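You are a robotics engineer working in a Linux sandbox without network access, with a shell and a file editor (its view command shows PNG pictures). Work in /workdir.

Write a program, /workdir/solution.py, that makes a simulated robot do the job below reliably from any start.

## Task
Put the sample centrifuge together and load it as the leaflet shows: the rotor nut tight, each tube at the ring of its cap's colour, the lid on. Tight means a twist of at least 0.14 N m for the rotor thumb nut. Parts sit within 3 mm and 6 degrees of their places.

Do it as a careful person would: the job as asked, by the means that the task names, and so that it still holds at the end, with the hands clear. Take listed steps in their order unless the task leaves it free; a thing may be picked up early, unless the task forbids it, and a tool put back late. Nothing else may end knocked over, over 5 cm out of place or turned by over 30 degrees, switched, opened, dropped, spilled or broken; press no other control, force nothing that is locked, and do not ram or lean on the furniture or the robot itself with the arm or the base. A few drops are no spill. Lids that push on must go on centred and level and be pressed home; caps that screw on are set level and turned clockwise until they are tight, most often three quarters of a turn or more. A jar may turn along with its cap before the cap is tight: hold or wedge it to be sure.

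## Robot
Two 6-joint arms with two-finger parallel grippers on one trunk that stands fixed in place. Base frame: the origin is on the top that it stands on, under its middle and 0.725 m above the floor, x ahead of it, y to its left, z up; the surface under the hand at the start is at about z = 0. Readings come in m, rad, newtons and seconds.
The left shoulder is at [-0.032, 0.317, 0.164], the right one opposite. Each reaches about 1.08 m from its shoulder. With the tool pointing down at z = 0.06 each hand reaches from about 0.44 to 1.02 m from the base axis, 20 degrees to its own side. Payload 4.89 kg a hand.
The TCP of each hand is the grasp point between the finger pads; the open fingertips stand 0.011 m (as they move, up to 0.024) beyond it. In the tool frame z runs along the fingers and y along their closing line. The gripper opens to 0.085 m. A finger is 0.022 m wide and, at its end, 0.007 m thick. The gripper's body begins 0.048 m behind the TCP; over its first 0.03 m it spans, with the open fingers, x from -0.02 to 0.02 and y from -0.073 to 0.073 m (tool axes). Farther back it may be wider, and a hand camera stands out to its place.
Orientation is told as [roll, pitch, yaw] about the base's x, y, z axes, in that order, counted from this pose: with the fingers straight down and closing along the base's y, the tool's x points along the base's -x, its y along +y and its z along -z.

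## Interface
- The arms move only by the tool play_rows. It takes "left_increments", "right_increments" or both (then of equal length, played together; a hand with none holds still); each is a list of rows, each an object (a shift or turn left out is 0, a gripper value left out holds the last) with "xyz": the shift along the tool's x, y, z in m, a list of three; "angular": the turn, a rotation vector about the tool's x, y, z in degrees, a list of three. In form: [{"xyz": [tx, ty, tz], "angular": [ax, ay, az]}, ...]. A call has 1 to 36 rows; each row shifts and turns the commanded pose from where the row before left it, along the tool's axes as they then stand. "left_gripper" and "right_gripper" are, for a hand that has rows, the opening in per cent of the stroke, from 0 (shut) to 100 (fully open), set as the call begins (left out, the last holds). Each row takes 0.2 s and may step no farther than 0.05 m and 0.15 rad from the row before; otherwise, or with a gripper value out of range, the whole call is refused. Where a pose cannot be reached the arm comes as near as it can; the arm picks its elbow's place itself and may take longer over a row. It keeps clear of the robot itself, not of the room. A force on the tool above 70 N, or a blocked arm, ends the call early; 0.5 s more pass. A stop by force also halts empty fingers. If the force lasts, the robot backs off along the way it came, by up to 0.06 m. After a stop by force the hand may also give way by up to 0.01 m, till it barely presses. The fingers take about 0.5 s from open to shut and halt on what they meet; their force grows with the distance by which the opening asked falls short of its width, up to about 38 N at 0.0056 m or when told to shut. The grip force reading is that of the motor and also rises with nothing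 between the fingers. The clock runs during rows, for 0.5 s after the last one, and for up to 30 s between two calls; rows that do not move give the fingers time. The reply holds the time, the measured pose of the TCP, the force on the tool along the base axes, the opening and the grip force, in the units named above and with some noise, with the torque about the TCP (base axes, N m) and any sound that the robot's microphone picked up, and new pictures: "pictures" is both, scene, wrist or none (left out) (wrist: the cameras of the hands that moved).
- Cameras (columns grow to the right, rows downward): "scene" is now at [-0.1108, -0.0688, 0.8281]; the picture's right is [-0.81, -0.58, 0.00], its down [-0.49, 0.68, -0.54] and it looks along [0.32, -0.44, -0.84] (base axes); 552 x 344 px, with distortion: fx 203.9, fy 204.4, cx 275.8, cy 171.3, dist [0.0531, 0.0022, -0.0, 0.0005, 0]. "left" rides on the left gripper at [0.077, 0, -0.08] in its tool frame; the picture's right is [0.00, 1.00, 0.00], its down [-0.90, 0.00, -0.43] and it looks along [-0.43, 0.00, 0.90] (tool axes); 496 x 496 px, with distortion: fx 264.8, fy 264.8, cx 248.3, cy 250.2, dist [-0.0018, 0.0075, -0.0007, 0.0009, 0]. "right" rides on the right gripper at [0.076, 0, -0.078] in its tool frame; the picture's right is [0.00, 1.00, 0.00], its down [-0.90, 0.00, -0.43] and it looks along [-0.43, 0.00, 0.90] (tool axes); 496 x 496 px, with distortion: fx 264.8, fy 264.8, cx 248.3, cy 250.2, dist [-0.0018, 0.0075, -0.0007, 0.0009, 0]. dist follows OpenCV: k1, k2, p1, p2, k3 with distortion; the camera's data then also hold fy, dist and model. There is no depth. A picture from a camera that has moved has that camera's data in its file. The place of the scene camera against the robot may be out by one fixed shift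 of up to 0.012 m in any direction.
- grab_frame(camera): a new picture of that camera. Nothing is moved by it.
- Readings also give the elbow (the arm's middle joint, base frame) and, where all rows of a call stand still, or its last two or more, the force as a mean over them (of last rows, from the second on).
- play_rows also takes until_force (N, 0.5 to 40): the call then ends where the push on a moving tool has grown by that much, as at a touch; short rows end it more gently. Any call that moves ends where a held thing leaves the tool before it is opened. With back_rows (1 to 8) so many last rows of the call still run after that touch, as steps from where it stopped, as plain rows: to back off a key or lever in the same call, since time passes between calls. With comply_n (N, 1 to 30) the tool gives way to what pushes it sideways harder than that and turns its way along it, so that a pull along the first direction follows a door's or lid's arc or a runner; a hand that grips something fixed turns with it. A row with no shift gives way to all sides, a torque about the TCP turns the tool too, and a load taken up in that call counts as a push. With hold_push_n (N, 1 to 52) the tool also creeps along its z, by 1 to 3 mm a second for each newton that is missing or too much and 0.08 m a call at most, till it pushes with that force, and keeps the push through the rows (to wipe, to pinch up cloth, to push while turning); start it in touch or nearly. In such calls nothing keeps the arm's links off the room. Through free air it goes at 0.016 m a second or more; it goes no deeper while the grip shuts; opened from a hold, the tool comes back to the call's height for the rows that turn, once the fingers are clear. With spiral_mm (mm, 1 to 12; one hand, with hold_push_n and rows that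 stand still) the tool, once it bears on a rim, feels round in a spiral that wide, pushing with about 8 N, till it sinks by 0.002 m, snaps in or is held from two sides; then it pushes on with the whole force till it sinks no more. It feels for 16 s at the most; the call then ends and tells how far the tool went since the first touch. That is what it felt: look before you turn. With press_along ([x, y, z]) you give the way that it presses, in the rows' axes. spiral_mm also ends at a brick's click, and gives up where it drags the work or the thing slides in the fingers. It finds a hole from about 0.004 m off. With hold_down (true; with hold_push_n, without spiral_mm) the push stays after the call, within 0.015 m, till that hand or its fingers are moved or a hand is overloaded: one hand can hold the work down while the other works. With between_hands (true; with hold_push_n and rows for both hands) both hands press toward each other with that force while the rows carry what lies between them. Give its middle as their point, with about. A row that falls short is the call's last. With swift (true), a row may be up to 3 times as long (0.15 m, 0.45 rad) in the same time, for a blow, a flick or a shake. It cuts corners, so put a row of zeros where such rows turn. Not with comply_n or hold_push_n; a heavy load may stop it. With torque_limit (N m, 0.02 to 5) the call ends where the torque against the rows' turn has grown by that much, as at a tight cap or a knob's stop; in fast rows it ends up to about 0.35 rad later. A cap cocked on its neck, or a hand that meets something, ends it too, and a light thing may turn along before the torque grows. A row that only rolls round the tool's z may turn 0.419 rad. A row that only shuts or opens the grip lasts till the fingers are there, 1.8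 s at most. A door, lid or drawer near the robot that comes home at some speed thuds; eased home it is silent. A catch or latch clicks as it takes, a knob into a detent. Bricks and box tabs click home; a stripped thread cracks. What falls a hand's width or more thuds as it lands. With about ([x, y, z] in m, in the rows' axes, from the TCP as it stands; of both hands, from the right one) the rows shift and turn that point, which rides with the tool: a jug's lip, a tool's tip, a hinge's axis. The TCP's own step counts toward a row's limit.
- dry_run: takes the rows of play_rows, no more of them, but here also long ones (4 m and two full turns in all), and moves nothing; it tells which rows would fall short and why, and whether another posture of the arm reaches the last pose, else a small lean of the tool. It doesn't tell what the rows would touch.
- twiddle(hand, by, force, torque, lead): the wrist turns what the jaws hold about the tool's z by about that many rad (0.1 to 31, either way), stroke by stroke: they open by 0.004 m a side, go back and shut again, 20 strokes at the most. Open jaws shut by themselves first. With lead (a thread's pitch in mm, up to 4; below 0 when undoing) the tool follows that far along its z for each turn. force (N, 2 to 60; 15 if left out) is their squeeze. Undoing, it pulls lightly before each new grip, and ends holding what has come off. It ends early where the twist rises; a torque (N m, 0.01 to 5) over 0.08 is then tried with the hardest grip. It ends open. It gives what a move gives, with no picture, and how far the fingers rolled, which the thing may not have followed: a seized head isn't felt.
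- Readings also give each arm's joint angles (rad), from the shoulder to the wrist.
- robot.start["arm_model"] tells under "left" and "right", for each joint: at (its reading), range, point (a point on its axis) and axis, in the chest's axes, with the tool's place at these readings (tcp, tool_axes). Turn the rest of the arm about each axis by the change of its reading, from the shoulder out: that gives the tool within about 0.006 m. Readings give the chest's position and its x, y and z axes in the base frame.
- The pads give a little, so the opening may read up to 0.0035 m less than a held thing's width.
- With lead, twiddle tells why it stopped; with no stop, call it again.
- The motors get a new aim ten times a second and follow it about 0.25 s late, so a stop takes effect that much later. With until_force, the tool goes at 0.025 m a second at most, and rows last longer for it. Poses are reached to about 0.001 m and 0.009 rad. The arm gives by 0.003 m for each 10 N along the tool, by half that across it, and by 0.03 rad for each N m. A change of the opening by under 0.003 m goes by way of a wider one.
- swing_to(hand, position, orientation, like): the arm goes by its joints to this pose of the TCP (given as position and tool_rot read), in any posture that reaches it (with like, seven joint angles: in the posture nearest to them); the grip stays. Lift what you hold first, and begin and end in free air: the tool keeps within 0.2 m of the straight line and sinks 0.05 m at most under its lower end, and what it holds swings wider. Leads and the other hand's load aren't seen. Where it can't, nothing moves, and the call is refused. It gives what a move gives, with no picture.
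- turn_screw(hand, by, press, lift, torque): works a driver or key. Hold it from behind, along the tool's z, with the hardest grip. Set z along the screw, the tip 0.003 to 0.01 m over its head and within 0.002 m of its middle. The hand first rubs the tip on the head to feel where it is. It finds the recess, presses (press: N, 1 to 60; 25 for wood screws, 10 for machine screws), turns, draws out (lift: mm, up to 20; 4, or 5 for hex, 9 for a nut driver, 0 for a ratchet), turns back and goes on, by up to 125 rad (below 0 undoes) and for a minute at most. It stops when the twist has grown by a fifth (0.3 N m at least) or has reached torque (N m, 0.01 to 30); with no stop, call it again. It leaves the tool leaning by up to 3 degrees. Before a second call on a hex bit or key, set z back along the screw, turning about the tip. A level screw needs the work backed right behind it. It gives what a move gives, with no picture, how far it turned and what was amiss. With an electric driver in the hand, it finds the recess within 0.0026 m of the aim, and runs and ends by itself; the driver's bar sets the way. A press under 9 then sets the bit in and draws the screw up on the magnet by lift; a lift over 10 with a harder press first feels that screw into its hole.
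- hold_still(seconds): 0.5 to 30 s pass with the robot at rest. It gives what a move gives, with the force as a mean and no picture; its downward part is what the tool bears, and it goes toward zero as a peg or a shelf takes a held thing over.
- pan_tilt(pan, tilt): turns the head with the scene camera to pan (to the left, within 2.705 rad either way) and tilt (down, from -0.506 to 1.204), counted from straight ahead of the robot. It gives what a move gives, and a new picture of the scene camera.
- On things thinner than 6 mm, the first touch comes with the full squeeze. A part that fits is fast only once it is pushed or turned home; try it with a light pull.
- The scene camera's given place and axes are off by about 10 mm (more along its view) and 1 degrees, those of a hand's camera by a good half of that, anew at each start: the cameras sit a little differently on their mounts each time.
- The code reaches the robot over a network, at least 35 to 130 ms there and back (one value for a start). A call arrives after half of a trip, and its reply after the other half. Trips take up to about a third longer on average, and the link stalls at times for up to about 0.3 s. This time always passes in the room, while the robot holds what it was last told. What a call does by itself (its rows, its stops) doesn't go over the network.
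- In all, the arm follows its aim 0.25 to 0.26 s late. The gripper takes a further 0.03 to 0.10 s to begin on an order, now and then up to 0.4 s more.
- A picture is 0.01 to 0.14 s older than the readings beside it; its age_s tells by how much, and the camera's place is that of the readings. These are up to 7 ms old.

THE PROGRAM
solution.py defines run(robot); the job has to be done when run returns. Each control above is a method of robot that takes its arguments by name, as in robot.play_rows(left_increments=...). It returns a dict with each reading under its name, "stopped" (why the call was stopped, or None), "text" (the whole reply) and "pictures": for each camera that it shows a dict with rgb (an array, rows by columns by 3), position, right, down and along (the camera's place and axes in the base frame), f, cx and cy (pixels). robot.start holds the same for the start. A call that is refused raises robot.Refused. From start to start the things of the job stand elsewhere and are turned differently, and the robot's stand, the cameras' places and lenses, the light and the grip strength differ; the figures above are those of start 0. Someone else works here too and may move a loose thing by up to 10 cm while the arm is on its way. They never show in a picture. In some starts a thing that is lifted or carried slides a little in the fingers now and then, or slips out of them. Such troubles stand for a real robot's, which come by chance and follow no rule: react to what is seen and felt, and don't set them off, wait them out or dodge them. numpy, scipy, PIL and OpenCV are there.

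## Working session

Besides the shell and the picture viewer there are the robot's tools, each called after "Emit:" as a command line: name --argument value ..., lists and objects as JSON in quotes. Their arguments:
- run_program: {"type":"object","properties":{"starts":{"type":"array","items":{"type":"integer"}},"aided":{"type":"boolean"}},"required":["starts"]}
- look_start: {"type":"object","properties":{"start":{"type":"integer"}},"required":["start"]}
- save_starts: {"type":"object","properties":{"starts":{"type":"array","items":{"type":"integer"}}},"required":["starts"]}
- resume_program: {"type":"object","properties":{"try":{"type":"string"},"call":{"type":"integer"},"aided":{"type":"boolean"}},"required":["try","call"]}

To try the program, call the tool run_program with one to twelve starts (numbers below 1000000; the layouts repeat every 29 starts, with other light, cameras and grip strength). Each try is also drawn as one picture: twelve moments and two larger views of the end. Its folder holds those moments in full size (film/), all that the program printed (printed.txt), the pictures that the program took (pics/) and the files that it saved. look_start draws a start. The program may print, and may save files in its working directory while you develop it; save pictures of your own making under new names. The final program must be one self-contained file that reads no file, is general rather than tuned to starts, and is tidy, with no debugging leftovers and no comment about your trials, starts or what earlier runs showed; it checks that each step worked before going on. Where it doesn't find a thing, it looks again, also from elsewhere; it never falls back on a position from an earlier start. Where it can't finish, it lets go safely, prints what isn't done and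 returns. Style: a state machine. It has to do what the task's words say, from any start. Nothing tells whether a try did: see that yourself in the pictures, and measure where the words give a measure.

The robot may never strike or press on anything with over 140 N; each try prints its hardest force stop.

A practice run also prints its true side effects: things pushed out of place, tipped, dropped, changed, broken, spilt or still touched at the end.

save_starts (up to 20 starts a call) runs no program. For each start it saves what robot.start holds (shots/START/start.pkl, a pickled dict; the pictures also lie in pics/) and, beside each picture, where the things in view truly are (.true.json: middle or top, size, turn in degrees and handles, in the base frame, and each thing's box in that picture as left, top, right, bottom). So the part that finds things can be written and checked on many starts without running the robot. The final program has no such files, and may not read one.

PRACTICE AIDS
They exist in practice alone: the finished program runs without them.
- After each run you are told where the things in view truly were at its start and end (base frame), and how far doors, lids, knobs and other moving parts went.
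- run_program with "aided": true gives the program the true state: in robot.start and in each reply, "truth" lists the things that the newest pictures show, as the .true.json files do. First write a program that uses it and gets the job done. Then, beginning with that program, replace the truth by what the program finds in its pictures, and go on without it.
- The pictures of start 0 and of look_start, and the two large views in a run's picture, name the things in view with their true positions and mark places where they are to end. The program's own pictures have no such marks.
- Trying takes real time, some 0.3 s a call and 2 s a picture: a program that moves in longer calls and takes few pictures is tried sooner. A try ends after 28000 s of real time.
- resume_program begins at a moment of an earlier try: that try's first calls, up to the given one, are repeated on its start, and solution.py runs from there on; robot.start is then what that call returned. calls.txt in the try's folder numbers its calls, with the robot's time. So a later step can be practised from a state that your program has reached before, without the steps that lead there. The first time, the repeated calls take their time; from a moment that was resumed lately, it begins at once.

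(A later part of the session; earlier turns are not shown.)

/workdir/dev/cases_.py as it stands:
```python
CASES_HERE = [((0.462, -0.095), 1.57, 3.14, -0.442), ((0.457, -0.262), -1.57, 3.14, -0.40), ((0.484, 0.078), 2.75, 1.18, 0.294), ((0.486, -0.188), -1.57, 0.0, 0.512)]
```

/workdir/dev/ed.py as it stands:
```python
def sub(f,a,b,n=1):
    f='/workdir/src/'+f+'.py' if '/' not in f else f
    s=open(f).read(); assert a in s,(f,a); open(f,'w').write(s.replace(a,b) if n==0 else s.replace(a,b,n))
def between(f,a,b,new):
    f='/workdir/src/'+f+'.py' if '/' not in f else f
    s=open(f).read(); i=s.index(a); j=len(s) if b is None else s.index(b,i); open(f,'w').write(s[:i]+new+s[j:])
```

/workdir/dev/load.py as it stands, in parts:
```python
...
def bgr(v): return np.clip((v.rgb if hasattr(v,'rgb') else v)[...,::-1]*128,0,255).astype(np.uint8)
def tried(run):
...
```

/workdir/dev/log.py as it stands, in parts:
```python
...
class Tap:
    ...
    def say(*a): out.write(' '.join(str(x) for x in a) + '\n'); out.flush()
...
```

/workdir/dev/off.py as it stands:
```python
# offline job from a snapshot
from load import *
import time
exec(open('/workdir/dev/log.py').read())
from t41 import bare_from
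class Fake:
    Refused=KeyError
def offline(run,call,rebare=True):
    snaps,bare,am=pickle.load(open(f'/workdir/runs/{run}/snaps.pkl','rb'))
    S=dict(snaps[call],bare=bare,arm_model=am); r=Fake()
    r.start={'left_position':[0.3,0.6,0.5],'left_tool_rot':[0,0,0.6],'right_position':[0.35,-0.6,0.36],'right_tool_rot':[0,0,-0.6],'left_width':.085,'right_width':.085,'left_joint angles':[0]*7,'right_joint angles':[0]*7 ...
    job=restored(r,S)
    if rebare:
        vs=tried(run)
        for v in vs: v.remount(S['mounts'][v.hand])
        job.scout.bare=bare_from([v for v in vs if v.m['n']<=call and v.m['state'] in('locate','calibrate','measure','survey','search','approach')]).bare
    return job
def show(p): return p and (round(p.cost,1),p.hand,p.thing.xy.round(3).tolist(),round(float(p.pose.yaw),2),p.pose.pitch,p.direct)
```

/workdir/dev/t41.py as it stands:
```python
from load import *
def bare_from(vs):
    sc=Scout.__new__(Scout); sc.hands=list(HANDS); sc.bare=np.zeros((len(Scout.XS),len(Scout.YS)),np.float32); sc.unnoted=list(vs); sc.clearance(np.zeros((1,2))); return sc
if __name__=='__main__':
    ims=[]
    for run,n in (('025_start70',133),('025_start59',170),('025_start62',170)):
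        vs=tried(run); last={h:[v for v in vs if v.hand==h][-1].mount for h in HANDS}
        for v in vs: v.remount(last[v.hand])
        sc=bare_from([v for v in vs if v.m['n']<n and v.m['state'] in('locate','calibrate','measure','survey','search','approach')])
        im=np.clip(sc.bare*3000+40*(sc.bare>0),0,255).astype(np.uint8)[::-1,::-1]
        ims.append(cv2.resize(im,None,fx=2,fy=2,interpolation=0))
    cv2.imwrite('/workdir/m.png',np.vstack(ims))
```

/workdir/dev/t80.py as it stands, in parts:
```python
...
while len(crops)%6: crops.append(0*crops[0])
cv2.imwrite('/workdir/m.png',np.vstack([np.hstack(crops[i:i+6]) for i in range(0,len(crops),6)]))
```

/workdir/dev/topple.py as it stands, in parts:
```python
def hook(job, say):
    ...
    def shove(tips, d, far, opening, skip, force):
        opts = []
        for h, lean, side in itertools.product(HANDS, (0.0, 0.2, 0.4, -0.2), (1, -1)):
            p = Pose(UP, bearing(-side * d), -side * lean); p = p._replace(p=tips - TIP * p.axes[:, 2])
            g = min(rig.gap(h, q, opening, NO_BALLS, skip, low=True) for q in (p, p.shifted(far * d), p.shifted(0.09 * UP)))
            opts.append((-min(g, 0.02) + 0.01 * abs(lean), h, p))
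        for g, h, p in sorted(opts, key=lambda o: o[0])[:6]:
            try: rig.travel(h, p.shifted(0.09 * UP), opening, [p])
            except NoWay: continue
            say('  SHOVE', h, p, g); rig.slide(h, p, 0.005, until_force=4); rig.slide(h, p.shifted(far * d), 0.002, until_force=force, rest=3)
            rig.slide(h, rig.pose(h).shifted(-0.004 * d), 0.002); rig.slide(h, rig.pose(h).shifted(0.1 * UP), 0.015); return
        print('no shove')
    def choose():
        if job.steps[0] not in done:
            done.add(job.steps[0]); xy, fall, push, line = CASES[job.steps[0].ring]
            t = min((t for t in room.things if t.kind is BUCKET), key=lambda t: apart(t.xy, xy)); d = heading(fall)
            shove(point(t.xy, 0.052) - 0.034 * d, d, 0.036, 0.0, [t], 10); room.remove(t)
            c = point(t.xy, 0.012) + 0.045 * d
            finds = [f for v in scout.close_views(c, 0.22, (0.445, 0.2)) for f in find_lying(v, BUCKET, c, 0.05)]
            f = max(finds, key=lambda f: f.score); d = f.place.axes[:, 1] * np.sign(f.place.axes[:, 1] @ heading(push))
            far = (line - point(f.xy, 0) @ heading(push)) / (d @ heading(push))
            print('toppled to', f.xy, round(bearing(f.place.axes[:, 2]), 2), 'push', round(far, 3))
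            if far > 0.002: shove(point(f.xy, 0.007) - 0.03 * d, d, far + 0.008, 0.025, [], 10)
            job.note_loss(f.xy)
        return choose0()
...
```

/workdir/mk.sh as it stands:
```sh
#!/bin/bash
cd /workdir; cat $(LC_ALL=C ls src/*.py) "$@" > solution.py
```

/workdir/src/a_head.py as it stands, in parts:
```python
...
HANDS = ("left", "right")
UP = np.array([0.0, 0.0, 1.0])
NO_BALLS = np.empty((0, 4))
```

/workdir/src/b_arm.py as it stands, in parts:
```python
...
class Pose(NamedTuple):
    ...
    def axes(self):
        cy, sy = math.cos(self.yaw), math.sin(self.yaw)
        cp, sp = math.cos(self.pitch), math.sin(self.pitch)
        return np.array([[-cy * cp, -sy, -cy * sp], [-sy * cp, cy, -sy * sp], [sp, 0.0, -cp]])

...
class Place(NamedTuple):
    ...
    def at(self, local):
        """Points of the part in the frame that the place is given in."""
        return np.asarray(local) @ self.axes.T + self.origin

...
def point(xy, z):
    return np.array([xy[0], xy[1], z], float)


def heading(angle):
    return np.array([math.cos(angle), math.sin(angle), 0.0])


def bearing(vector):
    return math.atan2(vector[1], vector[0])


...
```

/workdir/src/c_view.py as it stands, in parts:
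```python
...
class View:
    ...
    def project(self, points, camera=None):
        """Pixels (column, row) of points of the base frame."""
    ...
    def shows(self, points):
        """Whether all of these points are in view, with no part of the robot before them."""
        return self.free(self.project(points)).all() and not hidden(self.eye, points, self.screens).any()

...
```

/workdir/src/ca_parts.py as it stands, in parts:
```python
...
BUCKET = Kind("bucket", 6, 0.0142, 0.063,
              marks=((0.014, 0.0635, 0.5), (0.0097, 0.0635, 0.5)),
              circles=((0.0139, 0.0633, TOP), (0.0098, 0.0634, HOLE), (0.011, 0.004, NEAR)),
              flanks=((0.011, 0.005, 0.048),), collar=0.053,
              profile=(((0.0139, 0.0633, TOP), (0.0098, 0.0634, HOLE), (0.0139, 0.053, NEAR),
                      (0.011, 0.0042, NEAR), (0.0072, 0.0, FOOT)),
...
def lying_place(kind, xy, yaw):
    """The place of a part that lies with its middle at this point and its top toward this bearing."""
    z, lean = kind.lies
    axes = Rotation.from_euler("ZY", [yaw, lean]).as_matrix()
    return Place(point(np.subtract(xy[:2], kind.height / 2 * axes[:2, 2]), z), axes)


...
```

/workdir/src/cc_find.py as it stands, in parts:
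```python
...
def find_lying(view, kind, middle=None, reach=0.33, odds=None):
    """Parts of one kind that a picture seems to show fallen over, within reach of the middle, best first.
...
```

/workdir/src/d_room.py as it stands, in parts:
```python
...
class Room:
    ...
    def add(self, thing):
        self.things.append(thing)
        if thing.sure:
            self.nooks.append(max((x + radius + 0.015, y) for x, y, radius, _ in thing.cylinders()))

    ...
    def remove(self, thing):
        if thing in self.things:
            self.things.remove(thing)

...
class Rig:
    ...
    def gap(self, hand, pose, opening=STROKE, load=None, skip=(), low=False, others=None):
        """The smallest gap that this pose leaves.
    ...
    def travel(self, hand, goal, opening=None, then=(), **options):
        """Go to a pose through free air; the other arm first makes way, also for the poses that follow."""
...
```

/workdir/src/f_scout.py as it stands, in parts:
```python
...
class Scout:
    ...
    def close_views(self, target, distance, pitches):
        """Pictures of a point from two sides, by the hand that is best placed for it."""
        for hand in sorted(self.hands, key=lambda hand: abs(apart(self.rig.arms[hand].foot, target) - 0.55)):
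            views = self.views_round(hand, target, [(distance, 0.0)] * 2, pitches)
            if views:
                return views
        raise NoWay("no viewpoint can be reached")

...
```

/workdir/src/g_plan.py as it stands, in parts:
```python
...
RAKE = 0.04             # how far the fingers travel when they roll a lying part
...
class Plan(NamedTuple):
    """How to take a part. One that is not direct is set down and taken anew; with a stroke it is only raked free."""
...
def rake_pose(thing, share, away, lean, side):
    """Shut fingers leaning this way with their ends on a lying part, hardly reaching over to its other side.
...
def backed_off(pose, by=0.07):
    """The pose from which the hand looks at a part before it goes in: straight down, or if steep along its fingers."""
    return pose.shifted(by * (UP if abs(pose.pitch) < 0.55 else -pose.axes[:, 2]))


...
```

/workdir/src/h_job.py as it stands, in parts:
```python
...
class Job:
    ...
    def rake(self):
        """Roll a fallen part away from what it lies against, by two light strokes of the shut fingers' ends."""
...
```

Emit:
resume_program --try "055_start244" --call 118

```text
start 244: the program ran to its end; ended at 1323 s after 342 calls; force stops 0; side effects: none; picture: runs/057_start244/film.png
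truly, at the start (base frame, m): rotor middle [0.288, 0.159, 0.013], turned -69.0 degrees; clamp washer middle [0.244, 0.354, 0.005], turned -50.0 degrees; steel bucket middle [0.484, 0.077, 0.032], turned -130.0 degrees; red capped tube middle [0.368, -0.329, 0.056], turned -89.0 degrees; steel bucket middle [0.457, -0.262, 0.032], turned 63.0 degrees; blue capped tube middle [0.365, -0.206, 0.056], turned -89.0 degrees; steel bucket middle [0.463, -0.095, 0.032], turned -167.0 degrees; yellow capped tube middle [0.366, -0.247, 0.056], turned -89.0 degrees; steel bucket middle [0.334, -0.493, 0.032], turned 57.0 degrees; red capped tube middle [0.37, -0.411, 0.056], turned -89.0 degrees; steel bucket middle [0.487, -0.189, 0.032], turned 57.0 degrees; blue capped tube middle [0.367, -0.288, 0.056], turned -89.0 degrees; steel bucket middle [0.503, -0.414, 0.032], turned 159.0 degrees; yellow capped tube middle [0.369, -0.37, 0.056], turned -89.0 degrees; dome lid middle [0.508, 0.215, 0.05], turned -88.0 degrees; rotor thumb nut middle [0.068, 0.258, 0.008], turned 140.0 degrees
truly, at the end (base frame, m): rotor middle [0.33, -0.04, 0.116], turned -89.0 degrees; clamp washer middle [0.33, -0.041, 0.134], turned -30.0 degrees; steel bucket middle [0.355, -0.081, 0.09], turned -61.0 degrees; red capped tube middle [0.368, -0.329, 0.056], turned -89.0 degrees; steel bucket middle [0.283, -0.041, 0.09], turned 4.0 degrees; blue capped tube middle [0.365, -0.206, 0.056], turned -89.0 degrees; steel bucket middle [0.378, -0.039, 0.09], turned 2.0 degrees; yellow capped tube middle [0.366, -0.247, 0.056], turned -89.0 degrees; steel bucket middle [0.334, -0.493, 0.032], turned 57.0 degrees; red capped tube middle [0.37, -0.411, 0.056], turned -89.0 degrees; steel bucket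 middle [0.307, 0.0, 0.09], turned 171.0 degrees; blue capped tube middle [0.367, -0.288, 0.056], turned -89.0 degrees; steel bucket middle [0.503, -0.414, 0.032], turned 159.0 degrees; yellow capped tube middle [0.369, -0.37, 0.056], turned -89.0 degrees; dome lid middle [0.51, 0.219, 0.05], turned -88.0 degrees; rotor thumb nut middle [0.33, -0.04, 0.146], turned 125.0 degrees
toppled to [ 0.4758 -0.0737] 1.54 push 0.034
toppled to [ 0.5027 -0.2855] -1.37 push 0.105
#120 stopped in row 9 (right hand): the held thing left the tool; the commanded pose is now the measured one
carry: the right arm did not arrive: stopped in row 9 (right hand): the held thing left the tool; the commanded pose is now the measured one
#160 heard: thud | stopped in row 17 (right hand): the held thing left the tool; the commanded pose is now the measured one
carry: the right arm did not arrive: stopped in row 17 (right hand): the held thing left the tool; the commanded pose is now the measured one
toppled to [0.4645 0.081 ] 2.66 push 0.042
toppled to [ 0.5181 -0.2015] -1.48 push -0.006
Done: the centrifuge is loaded and shut.
calls 342 time 1322.6 pics 59 cpu 166 MB 405
```

```bash
cd /workdir; grep -v '^    #' runs/057_start244/log.txt | grep -E 'plan|spot|cands|TROUBLE|RAKE' | cut -c1-150 | sed 's/np.float64//g'
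```

```text
  cands [(0.4566, -0.0732, 1.55, 1.05)]
  plan 23.19 right [ 0.4566 -0.0732]  -0.02 0.35 False 
  spot ([0.4567, -0.1051, 0.0108], [0.9, -0.5, 0.0], (0.72))
  plan 9.57 left [0.3652 0.149 ]  -1.03 -0.35 False 
  spot ([0.3837, 0.1237, 0.0108], [2.3, 1.6, 0.0], (0.84))
  plan 1.27 right [0.3228 0.1205]  0.72 0.0 True 
  spot ([0.3224, 0.1211, 0.0], [-0.4, 0.5, 0.0], (0.94))
  cands [(0.482, -0.2899, -1.43, 1.5)]
  plan 12.12 right [ 0.482  -0.2899]  -1.43 0.44 True 
  spot ([0.4776, -0.2602, 0.0108], [0.1, -1.5, 0.0], (0.81))
  TROUBLE the right arm did not arrive: stopped in row 9 (right hand): the held thing left the tool; the commanded pose is now the measured one
  cands [(0.4222, -0.3088, 2.44, 0.91)]
  plan 18.63 right [ 0.4222 -0.3088]  -0.7 0.26 False 
  spot ([0.446, -0.3299, 0.0108], [-0.2, -0.7, 0.0], (0.72))
  plan 10.49 right [ 0.459  -0.3089]  1.57 -0.35 False 
  spot ([0.4593, -0.2779, 0.0108], [0.3, -0.5, 0.0], (0.91))
  plan 1.45 right [ 0.4601 -0.3393]  -0.06 0.0 True 
  spot ([0.4596, -0.3396, 0.0], [-0.6, -0.3, 0.0], (0.92))
  TROUBLE the right arm did not arrive: stopped in row 17 (right hand): the held thing left the tool; the commanded pose is now the measured one
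  cands [(0.4916, -0.2435, -0.02, 0.88)]
  plan 19.28 right [ 0.4916 -0.2435]  -0.02 0.0 False 
  spot ([0.4601, -0.2407, 0.0108], [-0.0, 2.0, 0.0], (0.77))
  plan 10.43 right [ 0.4559 -0.2478]  2.1 -0.35 False 
  spot ([0.44, -0.22, 0.0108], [-0.0, 0.6, 0.0], (0.85))
  plan 1.45 right [ 0.4604 -0.3606]  -0.11 0.0 True 
  spot ([0.4603, -0.3605, 0.0], [-0.1, 0.1, 0.0], (0.92))
  cands [(0.4821, 0.1138, 2.71, 1.38)]
  plan 18.05 left [0.4821 0.1138]  -2.01 0.09 False 
  spot ([0.5111, 0.1016, 0.0108], [0.5, 1.0, 0.0], (0.63))
  plan 9.54 left [0.362  0.1483]  -1.04 -0.35 False 
  spot ([0.3781, 0.1212, 0.0108], [0.1, -0.0, 0.0], (0.84))
  plan 1.25 left [0.3418 0.1201]  -0.55 0.0 True 
  spot ([0.3405, 0.1209, 0.0], [-1.2, 0.8, 0.0], (0.91))
  cands [(0.5181, -0.2011, -1.48, 0.92)]
  plan 16.71 right [ 0.5181 -0.2011]  0.09 0.0 False 
  spot ([0.5154, -0.1702, 0.0108], [0.0, -0.3, 0.0], (0.82))
  plan 9.78 right [ 0.4762 -0.2083]  2.1 -0.35 False 
  spot ([0.4601, -0.1817, 0.0108], [-0.2, -0.5, 0.0], (0.81))
  plan 1.33 right [ 0.4807 -0.12  ]  0.36 0.0 True 
  spot ([0.4801, -0.1198, 0.0], [-0.6, 0.2, 0.0], (0.88))
```

```bash
cd /workdir; grep -A4 'SHOVE.*0.03[0-9]* *\]' runs/057_start244/log.txt | cut -c1-230
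```

```text
  SHOVE left Pose(p=array([ 0.5011, -0.0746,  0.03  ]), yaw=3.1089011639843602, pitch=0.2) 0.014023262359163553
    #17 l 18 {'until_force': 4} p[ 0.501  -0.0741  0.0304] r[0.007 0.197 3.118] w0.0249 F[-0.6, -0.1, 0.3] e[-0.1  0.5  0.4] 
    #18 l 24 {'until_force': 10} p[ 0.4773 -0.0743  0.0316] r[0.007 0.196 3.117] w0.0249 F[-0.4, 0.5, 1.1] e[18.1 -1.1  1.6] stopped in row 15 (left hand): the force on the tool changed by as much as was asked; the commanded pose 
    #19 l 3  p[ 0.4816 -0.0736  0.0308] r[-0.002  0.196  3.115] w0.0249 F[0.0, -0.3, 0.5] e[ 0.3  0.8 -0.8] 
    #20 l 7  p[ 0.4818 -0.0735  0.1309] r[-0.001  0.197  3.116] w0.0249 F[-0.5, 0.2, 0.6] e[0.2 0.1 0.1] 
--
  SHOVE left Pose(p=array([ 0.5275, -0.2804,  0.03  ]), yaw=0.20242933103435318, pitch=-0.2) 0.021515318833375943
    #93 l 18 {'until_force': 4} p[ 0.5271 -0.2799  0.0519] r[ 0.002 -0.207  0.206] w0.0251 F[-0.1, 0.5, -0.8] e[-0.4  0.5 21.9] stopped in row 16 (left hand): the force on the tool changed by as much as was asked; the commanded po
    #94 l 36 {'until_force': 10} p[ 0.4656 -0.2945  0.0455] r[-0.01  -0.204  0.208] w0.0251 F[-0.6, 1.2, 2.5] e[ 7.2 -0.2  7.2] stopped in row 35 (left hand): the force on the tool changed by as much as was asked; the commanded po
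    #95 l 2  p[ 0.4699 -0.2936  0.0462] r[-0.003 -0.208  0.207] w0.0252 F[-0.1, -0.8, 4.2] e[0.4 0.1 0.7] 
    #96 l 7  p[ 0.4703 -0.2938  0.1451] r[-0.002 -0.208  0.206] w0.0249 F[-0.1, 0.4, 0.3] e[ 0.4 -0.2 -1.1] 
--
  SHOVE left Pose(p=array([0.4506, 0.0544, 0.0305]), yaw=-2.0517138981072036, pitch=-0.0) -0.007084857179118026
    #220 l 18 {'until_force': 4} p[0.4513 0.0565 0.0299] r[-0.005  0.    -2.053] w0.0251 F[-0.2, -0.2, 0.0] e[ 0.7  2.1 -0.6] 
    #221 l 29 {'until_force': 10} p[0.4743 0.1001 0.0304] r[-0.005  0.    -2.053] w0.0251 F[-0.2, 0.8, 0.9] e[ 0.4  1.1 -0.1] 
    #222 l 2  p[0.4731 0.0978 0.0304] r[-0.005  0.    -2.053] w0.0251 F[-0.3, -0.7, 0.1] e[0.7 1.2 0. ] 
    #223 l 7  p[0.4738 0.0993 0.1301] r[-0.003  0.    -2.053] w0.0251 F[0.1, 1.0, -0.8] e[ 0.7  1.5 -0.3] 
```

```bash
cd /workdir/dev; cat > e4.py <<'E'
from ed import *
f='/workdir/dev/topple.py'
sub(f,'(0.0, 0.2, 0.4, -0.2)','(0.0, 0.1, 0.2, 0.3)')
sub(f,'''        opts = []
''','''        opts = []; room.nooks.append((tips[0] + 0.03, tips[1]))
''')
sub(f,'''0.015); return
''','''0.015); room.nooks.pop(); return
''')
between(f,'''            finds = [f for v''','''            job.note_loss''','''            for k in range(4):
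                finds = [f for v in scout.close_views(c, 0.22, (0.445, 0.2)) for f in find_lying(v, BUCKET, c, 0.06)]
                f = max(finds, key=lambda f: f.score); d = f.place.axes[:, 1] * np.sign(f.place.axes[:, 1] @ heading(push))
                far = (line - point(f.xy, 0) @ heading(push)) / (d @ heading(push))
                print('lies at', f.xy, round(bearing(f.place.axes[:, 2]), 2), 'push', round(far, 3)); c = point(f.xy, 0.012) + 0.03 * d
                if far < 0.04:
                    if far > 0.002: shove(point(f.xy, 0.007) - 0.028 * d, d, far + 0.007, 0.025, [], 10)
                    break
                lean = (0.0, 0.2, 0.4, 0.2)[k]; f.score = 1; room.add(f); room.remove(f)
                g, h, p = max(((rig.gap(h, p, 0.0, NO_BALLS, low=True), h, p) for h in HANDS for p in (rake_pose(f, 0.42, d, lean, s) for s in (1, -1))), key=lambda o: o[0])
                rig.travel(h, backed_off(p), 0.0, [p]); say('  TESTRAKE', lean, g)
                job.plan, job.goal = Plan(0, h, f, p, False, RAKE * (d - math.tan(lean / 2) * UP)), p; job.rake(); job.planner.failures.pop()
''')
E
python3 e4.py; cd ..; echo "CASES_HERE = [((0.462, -0.095), 1.65, 3.14, -0.442), ((0.457, -0.262), -1.7, 3.14, -0.40), ((0.484, 0.078), 2.65, 1.1, 0.32)]" > dev/cases_.py; ./mk.sh dev/log.py dev/snap_.py dev/topple.py dev/cases_.py
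```

```text
(no output)
```

Emit:
resume_program --try "055_start244" --call 118

```text
start 244: the program ran to its end; ended at 2652 s after 636 calls; force stops 0; side effects: none; picture: runs/058_start244/film.png
truly, at the start (base frame, m): rotor middle [0.288, 0.159, 0.013], turned -69.0 degrees; clamp washer middle [0.244, 0.354, 0.005], turned -50.0 degrees; steel bucket middle [0.484, 0.077, 0.032], turned -130.0 degrees; red capped tube middle [0.368, -0.329, 0.056], turned -89.0 degrees; steel bucket middle [0.457, -0.262, 0.032], turned 63.0 degrees; blue capped tube middle [0.365, -0.206, 0.056], turned -89.0 degrees; steel bucket middle [0.463, -0.095, 0.032], turned -167.0 degrees; yellow capped tube middle [0.366, -0.247, 0.056], turned -89.0 degrees; steel bucket middle [0.334, -0.493, 0.032], turned 57.0 degrees; red capped tube middle [0.37, -0.411, 0.056], turned -89.0 degrees; steel bucket middle [0.487, -0.189, 0.032], turned 57.0 degrees; blue capped tube middle [0.367, -0.288, 0.056], turned -89.0 degrees; steel bucket middle [0.503, -0.414, 0.032], turned 159.0 degrees; yellow capped tube middle [0.369, -0.37, 0.056], turned -89.0 degrees; dome lid middle [0.508, 0.215, 0.05], turned -88.0 degrees; rotor thumb nut middle [0.068, 0.258, 0.008], turned 140.0 degrees
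truly, at the end (base frame, m): rotor middle [0.33, -0.04, 0.116], turned -89.0 degrees; clamp washer middle [0.33, -0.04, 0.134], turned -30.0 degrees; steel bucket middle [0.484, 0.077, 0.032], turned -130.0 degrees; red capped tube middle [0.364, -0.329, 0.056], turned -90.0 degrees; steel bucket middle [0.401, -0.301, 0.012], turned -177.0 degrees; blue capped tube middle [0.363, -0.206, 0.056], turned -90.0 degrees; steel bucket middle [0.377, -0.039, 0.089], turned -143.0 degrees; yellow capped tube middle [0.364, -0.247, 0.056], turned -90.0 degrees; steel bucket middle [0.334, -0.493, 0.032], turned 57.0 degrees; red capped tube middle [0.365, -0.411, 0.056], turned -89.0 degrees; steel bucket middle [0.487, -0.189, 0.032], turned 57.0 degrees; blue capped tube middle [0.364, -0.288, 0.056], turned -90.0 degrees; steel bucket middle [0.503, -0.414, 0.032], turned 159.0 degrees; yellow capped tube middle [0.365, -0.37, 0.056], turned -89.0 degrees; dome lid middle [0.508, 0.215, 0.05], turned -88.0 degrees; rotor thumb nut middle [0.33, -0.04, 0.146], turned 125.0 degrees
lies at [ 0.5067 -0.0754] 1.4 push 0.066
lies at [ 0.4904 -0.0729] 1.47 push 0.049
lies at [ 0.4528 -0.0674] 1.6 push 0.011
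lies at [ 0.5097 -0.2826] -1.32 push 0.114
lies at [ 0.4739 -0.2934] -1.44 push 0.075
lies at [ 0.436  -0.3008] -1.57 push 0.037
search: the right arm did not arrive: out of reach
Not done: bucket 2, bucket 3
calls 636 time 2652.2 pics 177 cpu 721 MB 410
```

```bash
cd /workdir; grep -v '^    #' runs/058_start244/log.txt | grep -E 'plan|cands|TROUBLE|RAKE' | cut -c1-150 | sed 's/np.float64//g'; grep -A14 '^RAKE' runs/058_start244/log.txt | grep '^    #' | cut -c1-150 | head -50
```

```text
  TESTRAKE 0.0 0.021838843150480434
RAKE [bucket 1] #16 t=481 cpu=4
  TESTRAKE 0.2 0.00970197733947228
RAKE [bucket 1] #37 t=537 cpu=7
  cands [(0.486, 0.046, np.False_, 0.1)]
  cands []
  cands [(0.4773, -0.2133, np.False_, 0.06)]
  cands []
  cands [(0.2736, 0.5594, np.False_, 0.45)]
  cands []
  cands [(0.2733, -0.2495, np.False_, 0.06)]
  cands []
  cands [(0.2752, -0.2625, np.False_, 0.07)]
  cands []
  cands [(0.4571, 0.5916, np.False_, 0.42)]
  cands []
  cands [(0.5587, -0.259, np.False_, 0.08)]
  cands []
  cands [(0.44, -0.0679, 1.6, 0.41)]
  cands [(0.4395, -0.0683, 1.61, 1.0)]
  plan 21.54 right [ 0.4395 -0.0683]  -3.1 -0.26 False 
  plan 9.64 left [0.3655 0.151 ]  -1.04 -0.35 False 
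  plan 1.27 right [0.3222 0.1205]  0.72 0.0 True 
  TESTRAKE 0.0 0.0370417498455165
RAKE [bucket 2] #304 t=1418 cpu=288
  TESTRAKE 0.2 0.02131667945448471
RAKE [bucket 2] #328 t=1473 cpu=292
  cands [(0.5451, -0.3303, 1.58, 0.2)]
  cands []
  cands [(0.4014, -0.3014, -1.56, 1.11)]
  plan 17.76 right [ 0.4014 -0.3014]  0.01 0.09 False 
  cands [(0.4394, 0.5906, np.False_, 0.35)]
  cands []
  cands [(0.5651, -0.2554, -0.14, 0.22)]
  cands []
  cands [(0.5668, -0.287, -0.18, 0.3)]
  cands []
  TROUBLE the right arm did not arrive: out of reach
  cands [(0.5681, -0.2693, 0.0, 0.12)]
  cands []
  cands [(0.1258, -0.3397, np.False_, 0.1)]
  cands []
  cands [(0.3379, 0.8936, np.False_, 0.3)]
  cands []
  cands [(0.4905, -0.2329, np.False_, 0.06)]
  cands []
  cands [(0.4853, -0.4353, np.False_, 0.06)]
  cands []
  cands [(0.3713, 0.6843, np.False_, 0.45)]
  cands []
    #17 l 7 {'until_force': 6} p[ 0.5042 -0.0799  0.0903] r[0.002 0.003 2.98 ] w0.0002 F[-0.3, -0.3, -0.4] e[0.3 0.1 1.5] 
    #18 l 17 {'until_force': 2} p[ 0.504  -0.0806  0.0464] r[0.003 0.003 2.98 ] w0.0002 F[-0.5, -0.3, 1.2] e[ 0.1 -0.6  2.6] 
    #19 l 2  p[ 0.5041 -0.0806  0.0475] r[0.003 0.003 2.98 ] w0.0002 F[0.3, -0.5, 0.3] e[ 0.2 -0.6  2.1] 
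    #20 l 20 {'until_force': 10} p[ 0.4657 -0.0743  0.0469] r[0.003 0.005 2.98 ] w0.0002 F[0.4, 0.1, -0.1] e[ 1.2 -0.9  1.5] 
    #21 l 5  p[ 0.466 -0.074  0.089] r[0.003 0.003 2.98 ] w0.0002 F[-0.3, -0.6, 0.4] e[0.3 0.3 2.1] 
    #22 l 9 {'until_force': 6} p[ 0.5041 -0.0788  0.0901] r[0.003 0.003 2.98 ] w0.0002 F[0.8, 0.2, -0.2] e[0.2 1.2 1.3] 
    #23 l 2 {'until_force': 6} p[ 0.5038 -0.0802  0.0861] r[0.003 0.003 2.98 ] w0.0002 F[-0.3, 0.2, 0.9] e[0.  0.8 1.3] 
    #24 l 15 {'until_force': 2} p[ 0.5039 -0.0804  0.0464] r[0.002 0.003 2.98 ] w0.0002 F[-0.5, 0.2, 0.2] e[0.1 0.6 2.6] stopped in row 15 (left hand)
    #25 l 2  p[ 0.5039 -0.0804  0.0463] r[0.002 0.004 2.97 ] w0.0002 F[0.3, 0.0, 2.4] e[0.1 0.6 0.9] 
    #26 l 20 {'until_force': 10} p[ 0.4648 -0.0745  0.0448] r[0.003 0.006 2.97 ] w0.0002 F[-0.1, 0.3, 0.8] e[ 0.5 -0.2 -0.6] 
    #27 l 4  p[ 0.4646 -0.0757  0.0844] r[0.003 0.006 2.97 ] w0.0002 F[0.4, -0.5, -0.1] e[-0.2 -1.2 -0.4] 
    #29 l 24  p[0.3573 0.124  0.3601] r[-0.004  0.    -0.787] w0.0002 F[-0.2, 0.4, 0.3] e[0.3 1.  0.1] 
    #31 r 24 {'right_gripper': 99.99999999999999} p[ 0.4696 -0.0691  0.1311] r[-0.007  0.197  3.138] w0.0846 F[0.2, 0.4, -1.3] e[-1.3  1.3 -0.6] 
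    #33 r 28 {'right_gripper': 99.99999999999999} p[ 0.511  -0.0688  0.1262] r[0.007 0.448 0.002] w0.0846 F[-0.3, -0.1, 0.0] e[-1.3  1.6 -0.4] 
    #38 l 7 {'until_force': 6} p[ 0.4834 -0.0773  0.0881] r[-0.002  0.199  3.035] w0.0002 F[-0.3, -0.7, 0.2] e[-0.  -0.  -0.1] 
    #39 l 16 {'until_force': 2} p[ 0.4836 -0.0775  0.0464] r[-0.002  0.199  3.035] w0.0002 F[-0.4, 0.2, 1.3] e[ 0.2 -0.2  3.2] stopped in row 16 (left
    #40 l 2  p[ 0.4836 -0.0775  0.0462] r[-0.002  0.201  3.035] w0.0002 F[-0.1, -0.3, 2.1] e[ 0.2 -0.2  0.8] 
    #41 l 21 {'until_force': 10} p[ 0.4442 -0.0729  0.0419] r[0.    0.201 3.035] w0.0002 F[0.6, -0.1, -0.1] e[0.5 0.2 0.5] 
    #42 l 5  p[ 0.4444 -0.0736  0.0821] r[0.    0.201 3.035] w0.0002 F[0.3, -0.1, -0.2] e[ 0.2 -0.7  0.2] 
    #43 l 9 {'until_force': 6} p[ 0.4838 -0.0769  0.0885] r[-0.002  0.199  3.035] w0.0002 F[0.4, 0.9, 0.0] e[0.4 0.4 0.3] 
    #44 l 2 {'until_force': 6} p[ 0.4837 -0.0771  0.085 ] r[-0.002  0.199  3.035] w0.0002 F[-0.2, -0.2, -0.3] e[0.6 0.4 0.8] 
    #45 l 15 {'until_force': 2} p[ 0.4838 -0.0776  0.048 ] r[-0.002  0.199  3.035] w0.0002 F[-0.3, -0.1, 1.3] e[ 0.7 -0.1  4.8] stopped in row 14 (lef
    #46 l 2  p[ 0.4831 -0.0774  0.0482] r[0.    0.201 3.035] w0.0002 F[0.6, 0.2, 2.8] e[-0.   0.1  1.2] 
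    #47 l 21 {'until_force': 10} p[ 0.4422 -0.0739  0.045 ] r[0.004 0.203 3.039] w0.0002 F[-2.2, -1.1, 6.3] e[-1.2 -0.6  2. ] 
    #48 l 5  p[ 0.4426 -0.0741  0.0847] r[0.002 0.201 3.039] w0.0002 F[0.0, 0.7, 0.6] e[ 0.4 -0.2 -0.3] 
    #50 l 21  p[0.3565 0.1233 0.3595] r[-0.005 -0.005 -0.782] w0.0002 F[-0.3, -0.1, 0.2] e[-0.5  0.3 -0.5] 
    #52 r 26 {'right_gripper': 99.99999999999999} p[ 0.4528 -0.0679  0.1325] r[-0.004  0.195  3.135] w0.0846 F[-0.1, -0.2, -0.4] e[-1.4  1.9  0.8] 
    #54 r 28 {'right_gripper': 99.99999999999999} p[ 0.4939 -0.0666  0.1273] r[0.006 0.451 0.003] w0.0846 F[-0.3, -0.8, -0.5] e[-1.8  3.2  0.7] 
    #305 l 7 {'until_force': 6} p[ 0.5076 -0.2781  0.0907] r[-0.002 -0.002  0.26 ] w0.0001 F[-0.4, 0.3, 0.5] e[1.1 0.1 1.9] 
    #306 l 2 {'until_force': 6} p[ 0.5066 -0.2779  0.0867] r[-0.002 -0.002  0.26 ] w0.0001 F[-0.3, 1.0, -1.1] e[1.1 0.4 1.9] 
    #307 l 15 {'until_force': 2} p[ 0.5072 -0.2783  0.0473] r[-0.002 -0.002  0.26 ] w0.0001 F[-0.7, 0.1, 1.6] e[1.7 0.  3.5] stopped in row 15 (left h
    #308 l 2  p[ 0.5059 -0.2785  0.047 ] r[-0.004 -0.002  0.25 ] w0.0001 F[0.4, -0.7, 2.4] e[ 0.4 -0.2  0.7] 
    #309 l 21 {'until_force': 10} p[ 0.4666 -0.2889  0.046 ] r[-0.002 -0.002  0.252] w0.0001 F[-0.1, -0.2, 0.0] e[-0.2 -0.5 -0.3] 
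    #310 l 4  p[ 0.4656 -0.2888  0.0856] r[-0.002 -0.002  0.252] w0.0001 F[-0.9, 0.3, -0.1] e[-1.   0.1 -0.4] 
    #311 l 10 {'until_force': 6} p[ 0.5057 -0.2785  0.0887] r[-0.002 -0.002  0.25 ] w0.0001 F[0.0, 0.1, -0.4] e[-0.8 -0.3 -0.1] 
    #312 l 2 {'until_force': 6} p[ 0.507  -0.2778  0.0854] r[-0.002 -0.002  0.252] w0.0001 F[-0.5, -0.6, -0.5] e[-0.1  0.2  0.6] 
    #313 l 2 {'until_force': 6} p[ 0.506  -0.2788  0.0809] r[-0.002 -0.002  0.252] w0.0001 F[-0.4, 0.0, 0.0] e[-0.6 -0.4  0.1] 
    #314 l 2 {'until_force': 6} p[ 0.5066 -0.2783  0.0766] r[-0.002 -0.002  0.25 ] w0.0001 F[-0.3, -0.6, -0.4] e[-0.4 -0.4 -0.2] 
    #315 l 13 {'until_force': 2} p[ 0.5076 -0.2781  0.0466] r[-0.002 -0.002  0.25 ] w0.0001 F[-0.1, 0.5, 0.9] e[ 0.6 -0.2  2.8] stopped in row 13 (lef
    #316 l 2  p[ 0.5066 -0.2782  0.0465] r[-0.004 -0.002  0.252] w0.0001 F[0.0, -1.0, 2.8] e[-0.4 -0.3  0.9] 
    #317 l 21 {'until_force': 10} p[ 0.467  -0.2881  0.0465] r[ 0.    -0.002  0.25 ] w0.0001 F[-1.1, 0.8, 2.9] e[-1.3 -0.2  0.9] 
    #318 l 5  p[ 0.4672 -0.2881  0.0861] r[-0.002 -0.002  0.25 ] w0.0001 F[0.0, 0.5, -0.4] e[ 0.2  0.  -0.4] 
    #329 l 7 {'until_force': 6} p[ 0.4662 -0.2902  0.0888] r[-0.002  0.197 -3.014] w0.0001 F[0.1, 0.2, 0.7] e[-0.7 -0.9  0.6] 
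    #330 l 2 {'until_force': 6} p[ 0.4671 -0.2904  0.0849] r[-0.002  0.197 -3.014] w0.0001 F[-0.7, -0.3, -0.4] e[-0.3 -1.8  0.7] 
    #331 l 2 {'until_force': 6} p[ 0.4674 -0.2889  0.0803] r[-0.002  0.197 -3.014] w0.0001 F[-0.4, 0.5, 0.6] e[ 0.1 -1.2  0.1] 
    #332 l 2 {'until_force': 6} p[ 0.4667 -0.2887  0.076 ] r[-0.002  0.197 -3.014] w0.0001 F[0.0, 0.4, 0.0] e[-0.1 -0.7 -0.2] 
    #333 l 13 {'until_force': 2} p[ 0.467  -0.2886  0.0463] r[-0.002  0.197 -3.014] w0.0001 F[-1.0, 0.2, 1.2] e[ 0.  -0.2  3.1] stopped in row 13 (lef
    #334 l 2  p[ 0.4669 -0.2886  0.0462] r[-0.002  0.197 -3.014] w0.0001 F[0.6, 0.8, 2.1] e[-0.1 -0.2  0.9] 
    #335 l 21 {'until_force': 10} p[ 0.4278 -0.2947  0.0414] r[-0.002  0.197 -3.014] w0.0001 F[-0.1, -0.3, 0.1] e[ 0.5 -1.   0.1] 
    #336 l 5  p[ 0.4269 -0.2948  0.0822] r[-0.002  0.197 -3.014] w0.0001 F[0.0, 0.8, -0.3] e[-0.9 -0.1  0.8] 
```

```bash
cd /workdir/dev; grep -v '^    #' ../runs/058_start244/log.txt | grep -E '^SEARCH|^APPROACH|spot|TROUBLE' | cut -c1-60 | tr '\n' ';' | sed 's/ t=[0-9]* cpu=[0-9]*//g'; grep -B2 'TROUBLE the right arm did not' ../runs/058_start244/log.txt | cut -c1-420; cat > t85.py <<'E'
from off import *
run='058_start244'
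vs=tried(run)
crops=[]
for lo,hi,true in ((60,135,lying_place(BUCKET,(0.4395,-0.0683),1.61)),(350,440,lying_place(BUCKET,(0.401,-0.301),-1.56))):
  for v in vs:
    if lo<v.m['n']<hi and v.m['state'] in('search','approach'):
        c=true.at(0.03*UP); u=v.project(c[None])[0]
        if not v.shows(c[None]): continue
        im=cv2.resize(cv2.getRectSubPix(bgr(v),(110,110),tuple(map(float,u))),None,fx=1.6,fy=1.6); cv2.putText(im,str(v.m['n']),(3,15),0,0.5,(0,255,255),1); crops.append(im)
while len(crops)%7: crops.append(0*crops[0])
cv2.imwrite('/workdir/m.png',np.vstack([np.hstack(crops[i:i+7]) for i in range(0,len(crops),7)]))
E
python3 t85.py
```

```text
SEARCH [bucket 1] #62;SEARCH [bucket 1] #80;SEARCH [bucket 1] #95;SEARCH [bucket 1] #122;SEARCH [bucket 1] #146;SEARCH [bucket 1] #170;SEARCH [bucket 1] #203;SEARCH [bucket 1] #222;APPROACH [bucket 1] #241;  spot ([0.4407, -0.0996, 0.0108], [-0.0, 0.2, 0.0], np.floa;APPROACH [bucket 1] #254;  spot ([0.38, 0.1236, 0.0108], [-1.4, -0.2, 0.0], np.float6;APPROACH [bucket 1] #268;  spot ([0.3214, 0.1208, 0.0], [-0.9, 0.3, 0.0], np.float64(;SEARCH [bucket 2] #355;SEARCH [bucket 2] #377;APPROACH [bucket 2] #395;  spot None;SEARCH [bucket 2] #397;SEARCH [bucket 2] #443;SEARCH [bucket 2] #462;SEARCH [bucket 2] #482;  TROUBLE the right arm did not arrive: out of reach;SEARCH [bucket 2] #497;SEARCH [bucket 2] #515;SEARCH [bucket 2] #532;SEARCH [bucket 2] #564;SEARCH [bucket 2] #583;SEARCH [bucket 2] #601;    #495 l 20 {'left_gripper': 99.99999999999999} p[ 0.1185 -0.2992  0.2872] r[ 0.002  0.258 -3.14 ] w0.0852 F[0.6, -0.7, -0.1] e[-1.5  0.8 -2.8] 
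    #497 r 27  p[ 0.2612 -0.1541  0.5652] r[0.005 0.004 0.963] w0.0847 F[0.5, 0.6, 0.6] e[201.2 -34.1 -54.8] right hand out of reach, approached as far as the arm can: row 15 (row 15: the arm would meet the other arm; short by 0.017 m and 0.017 rad)
  TROUBLE the right arm did not arrive: out of reach
```

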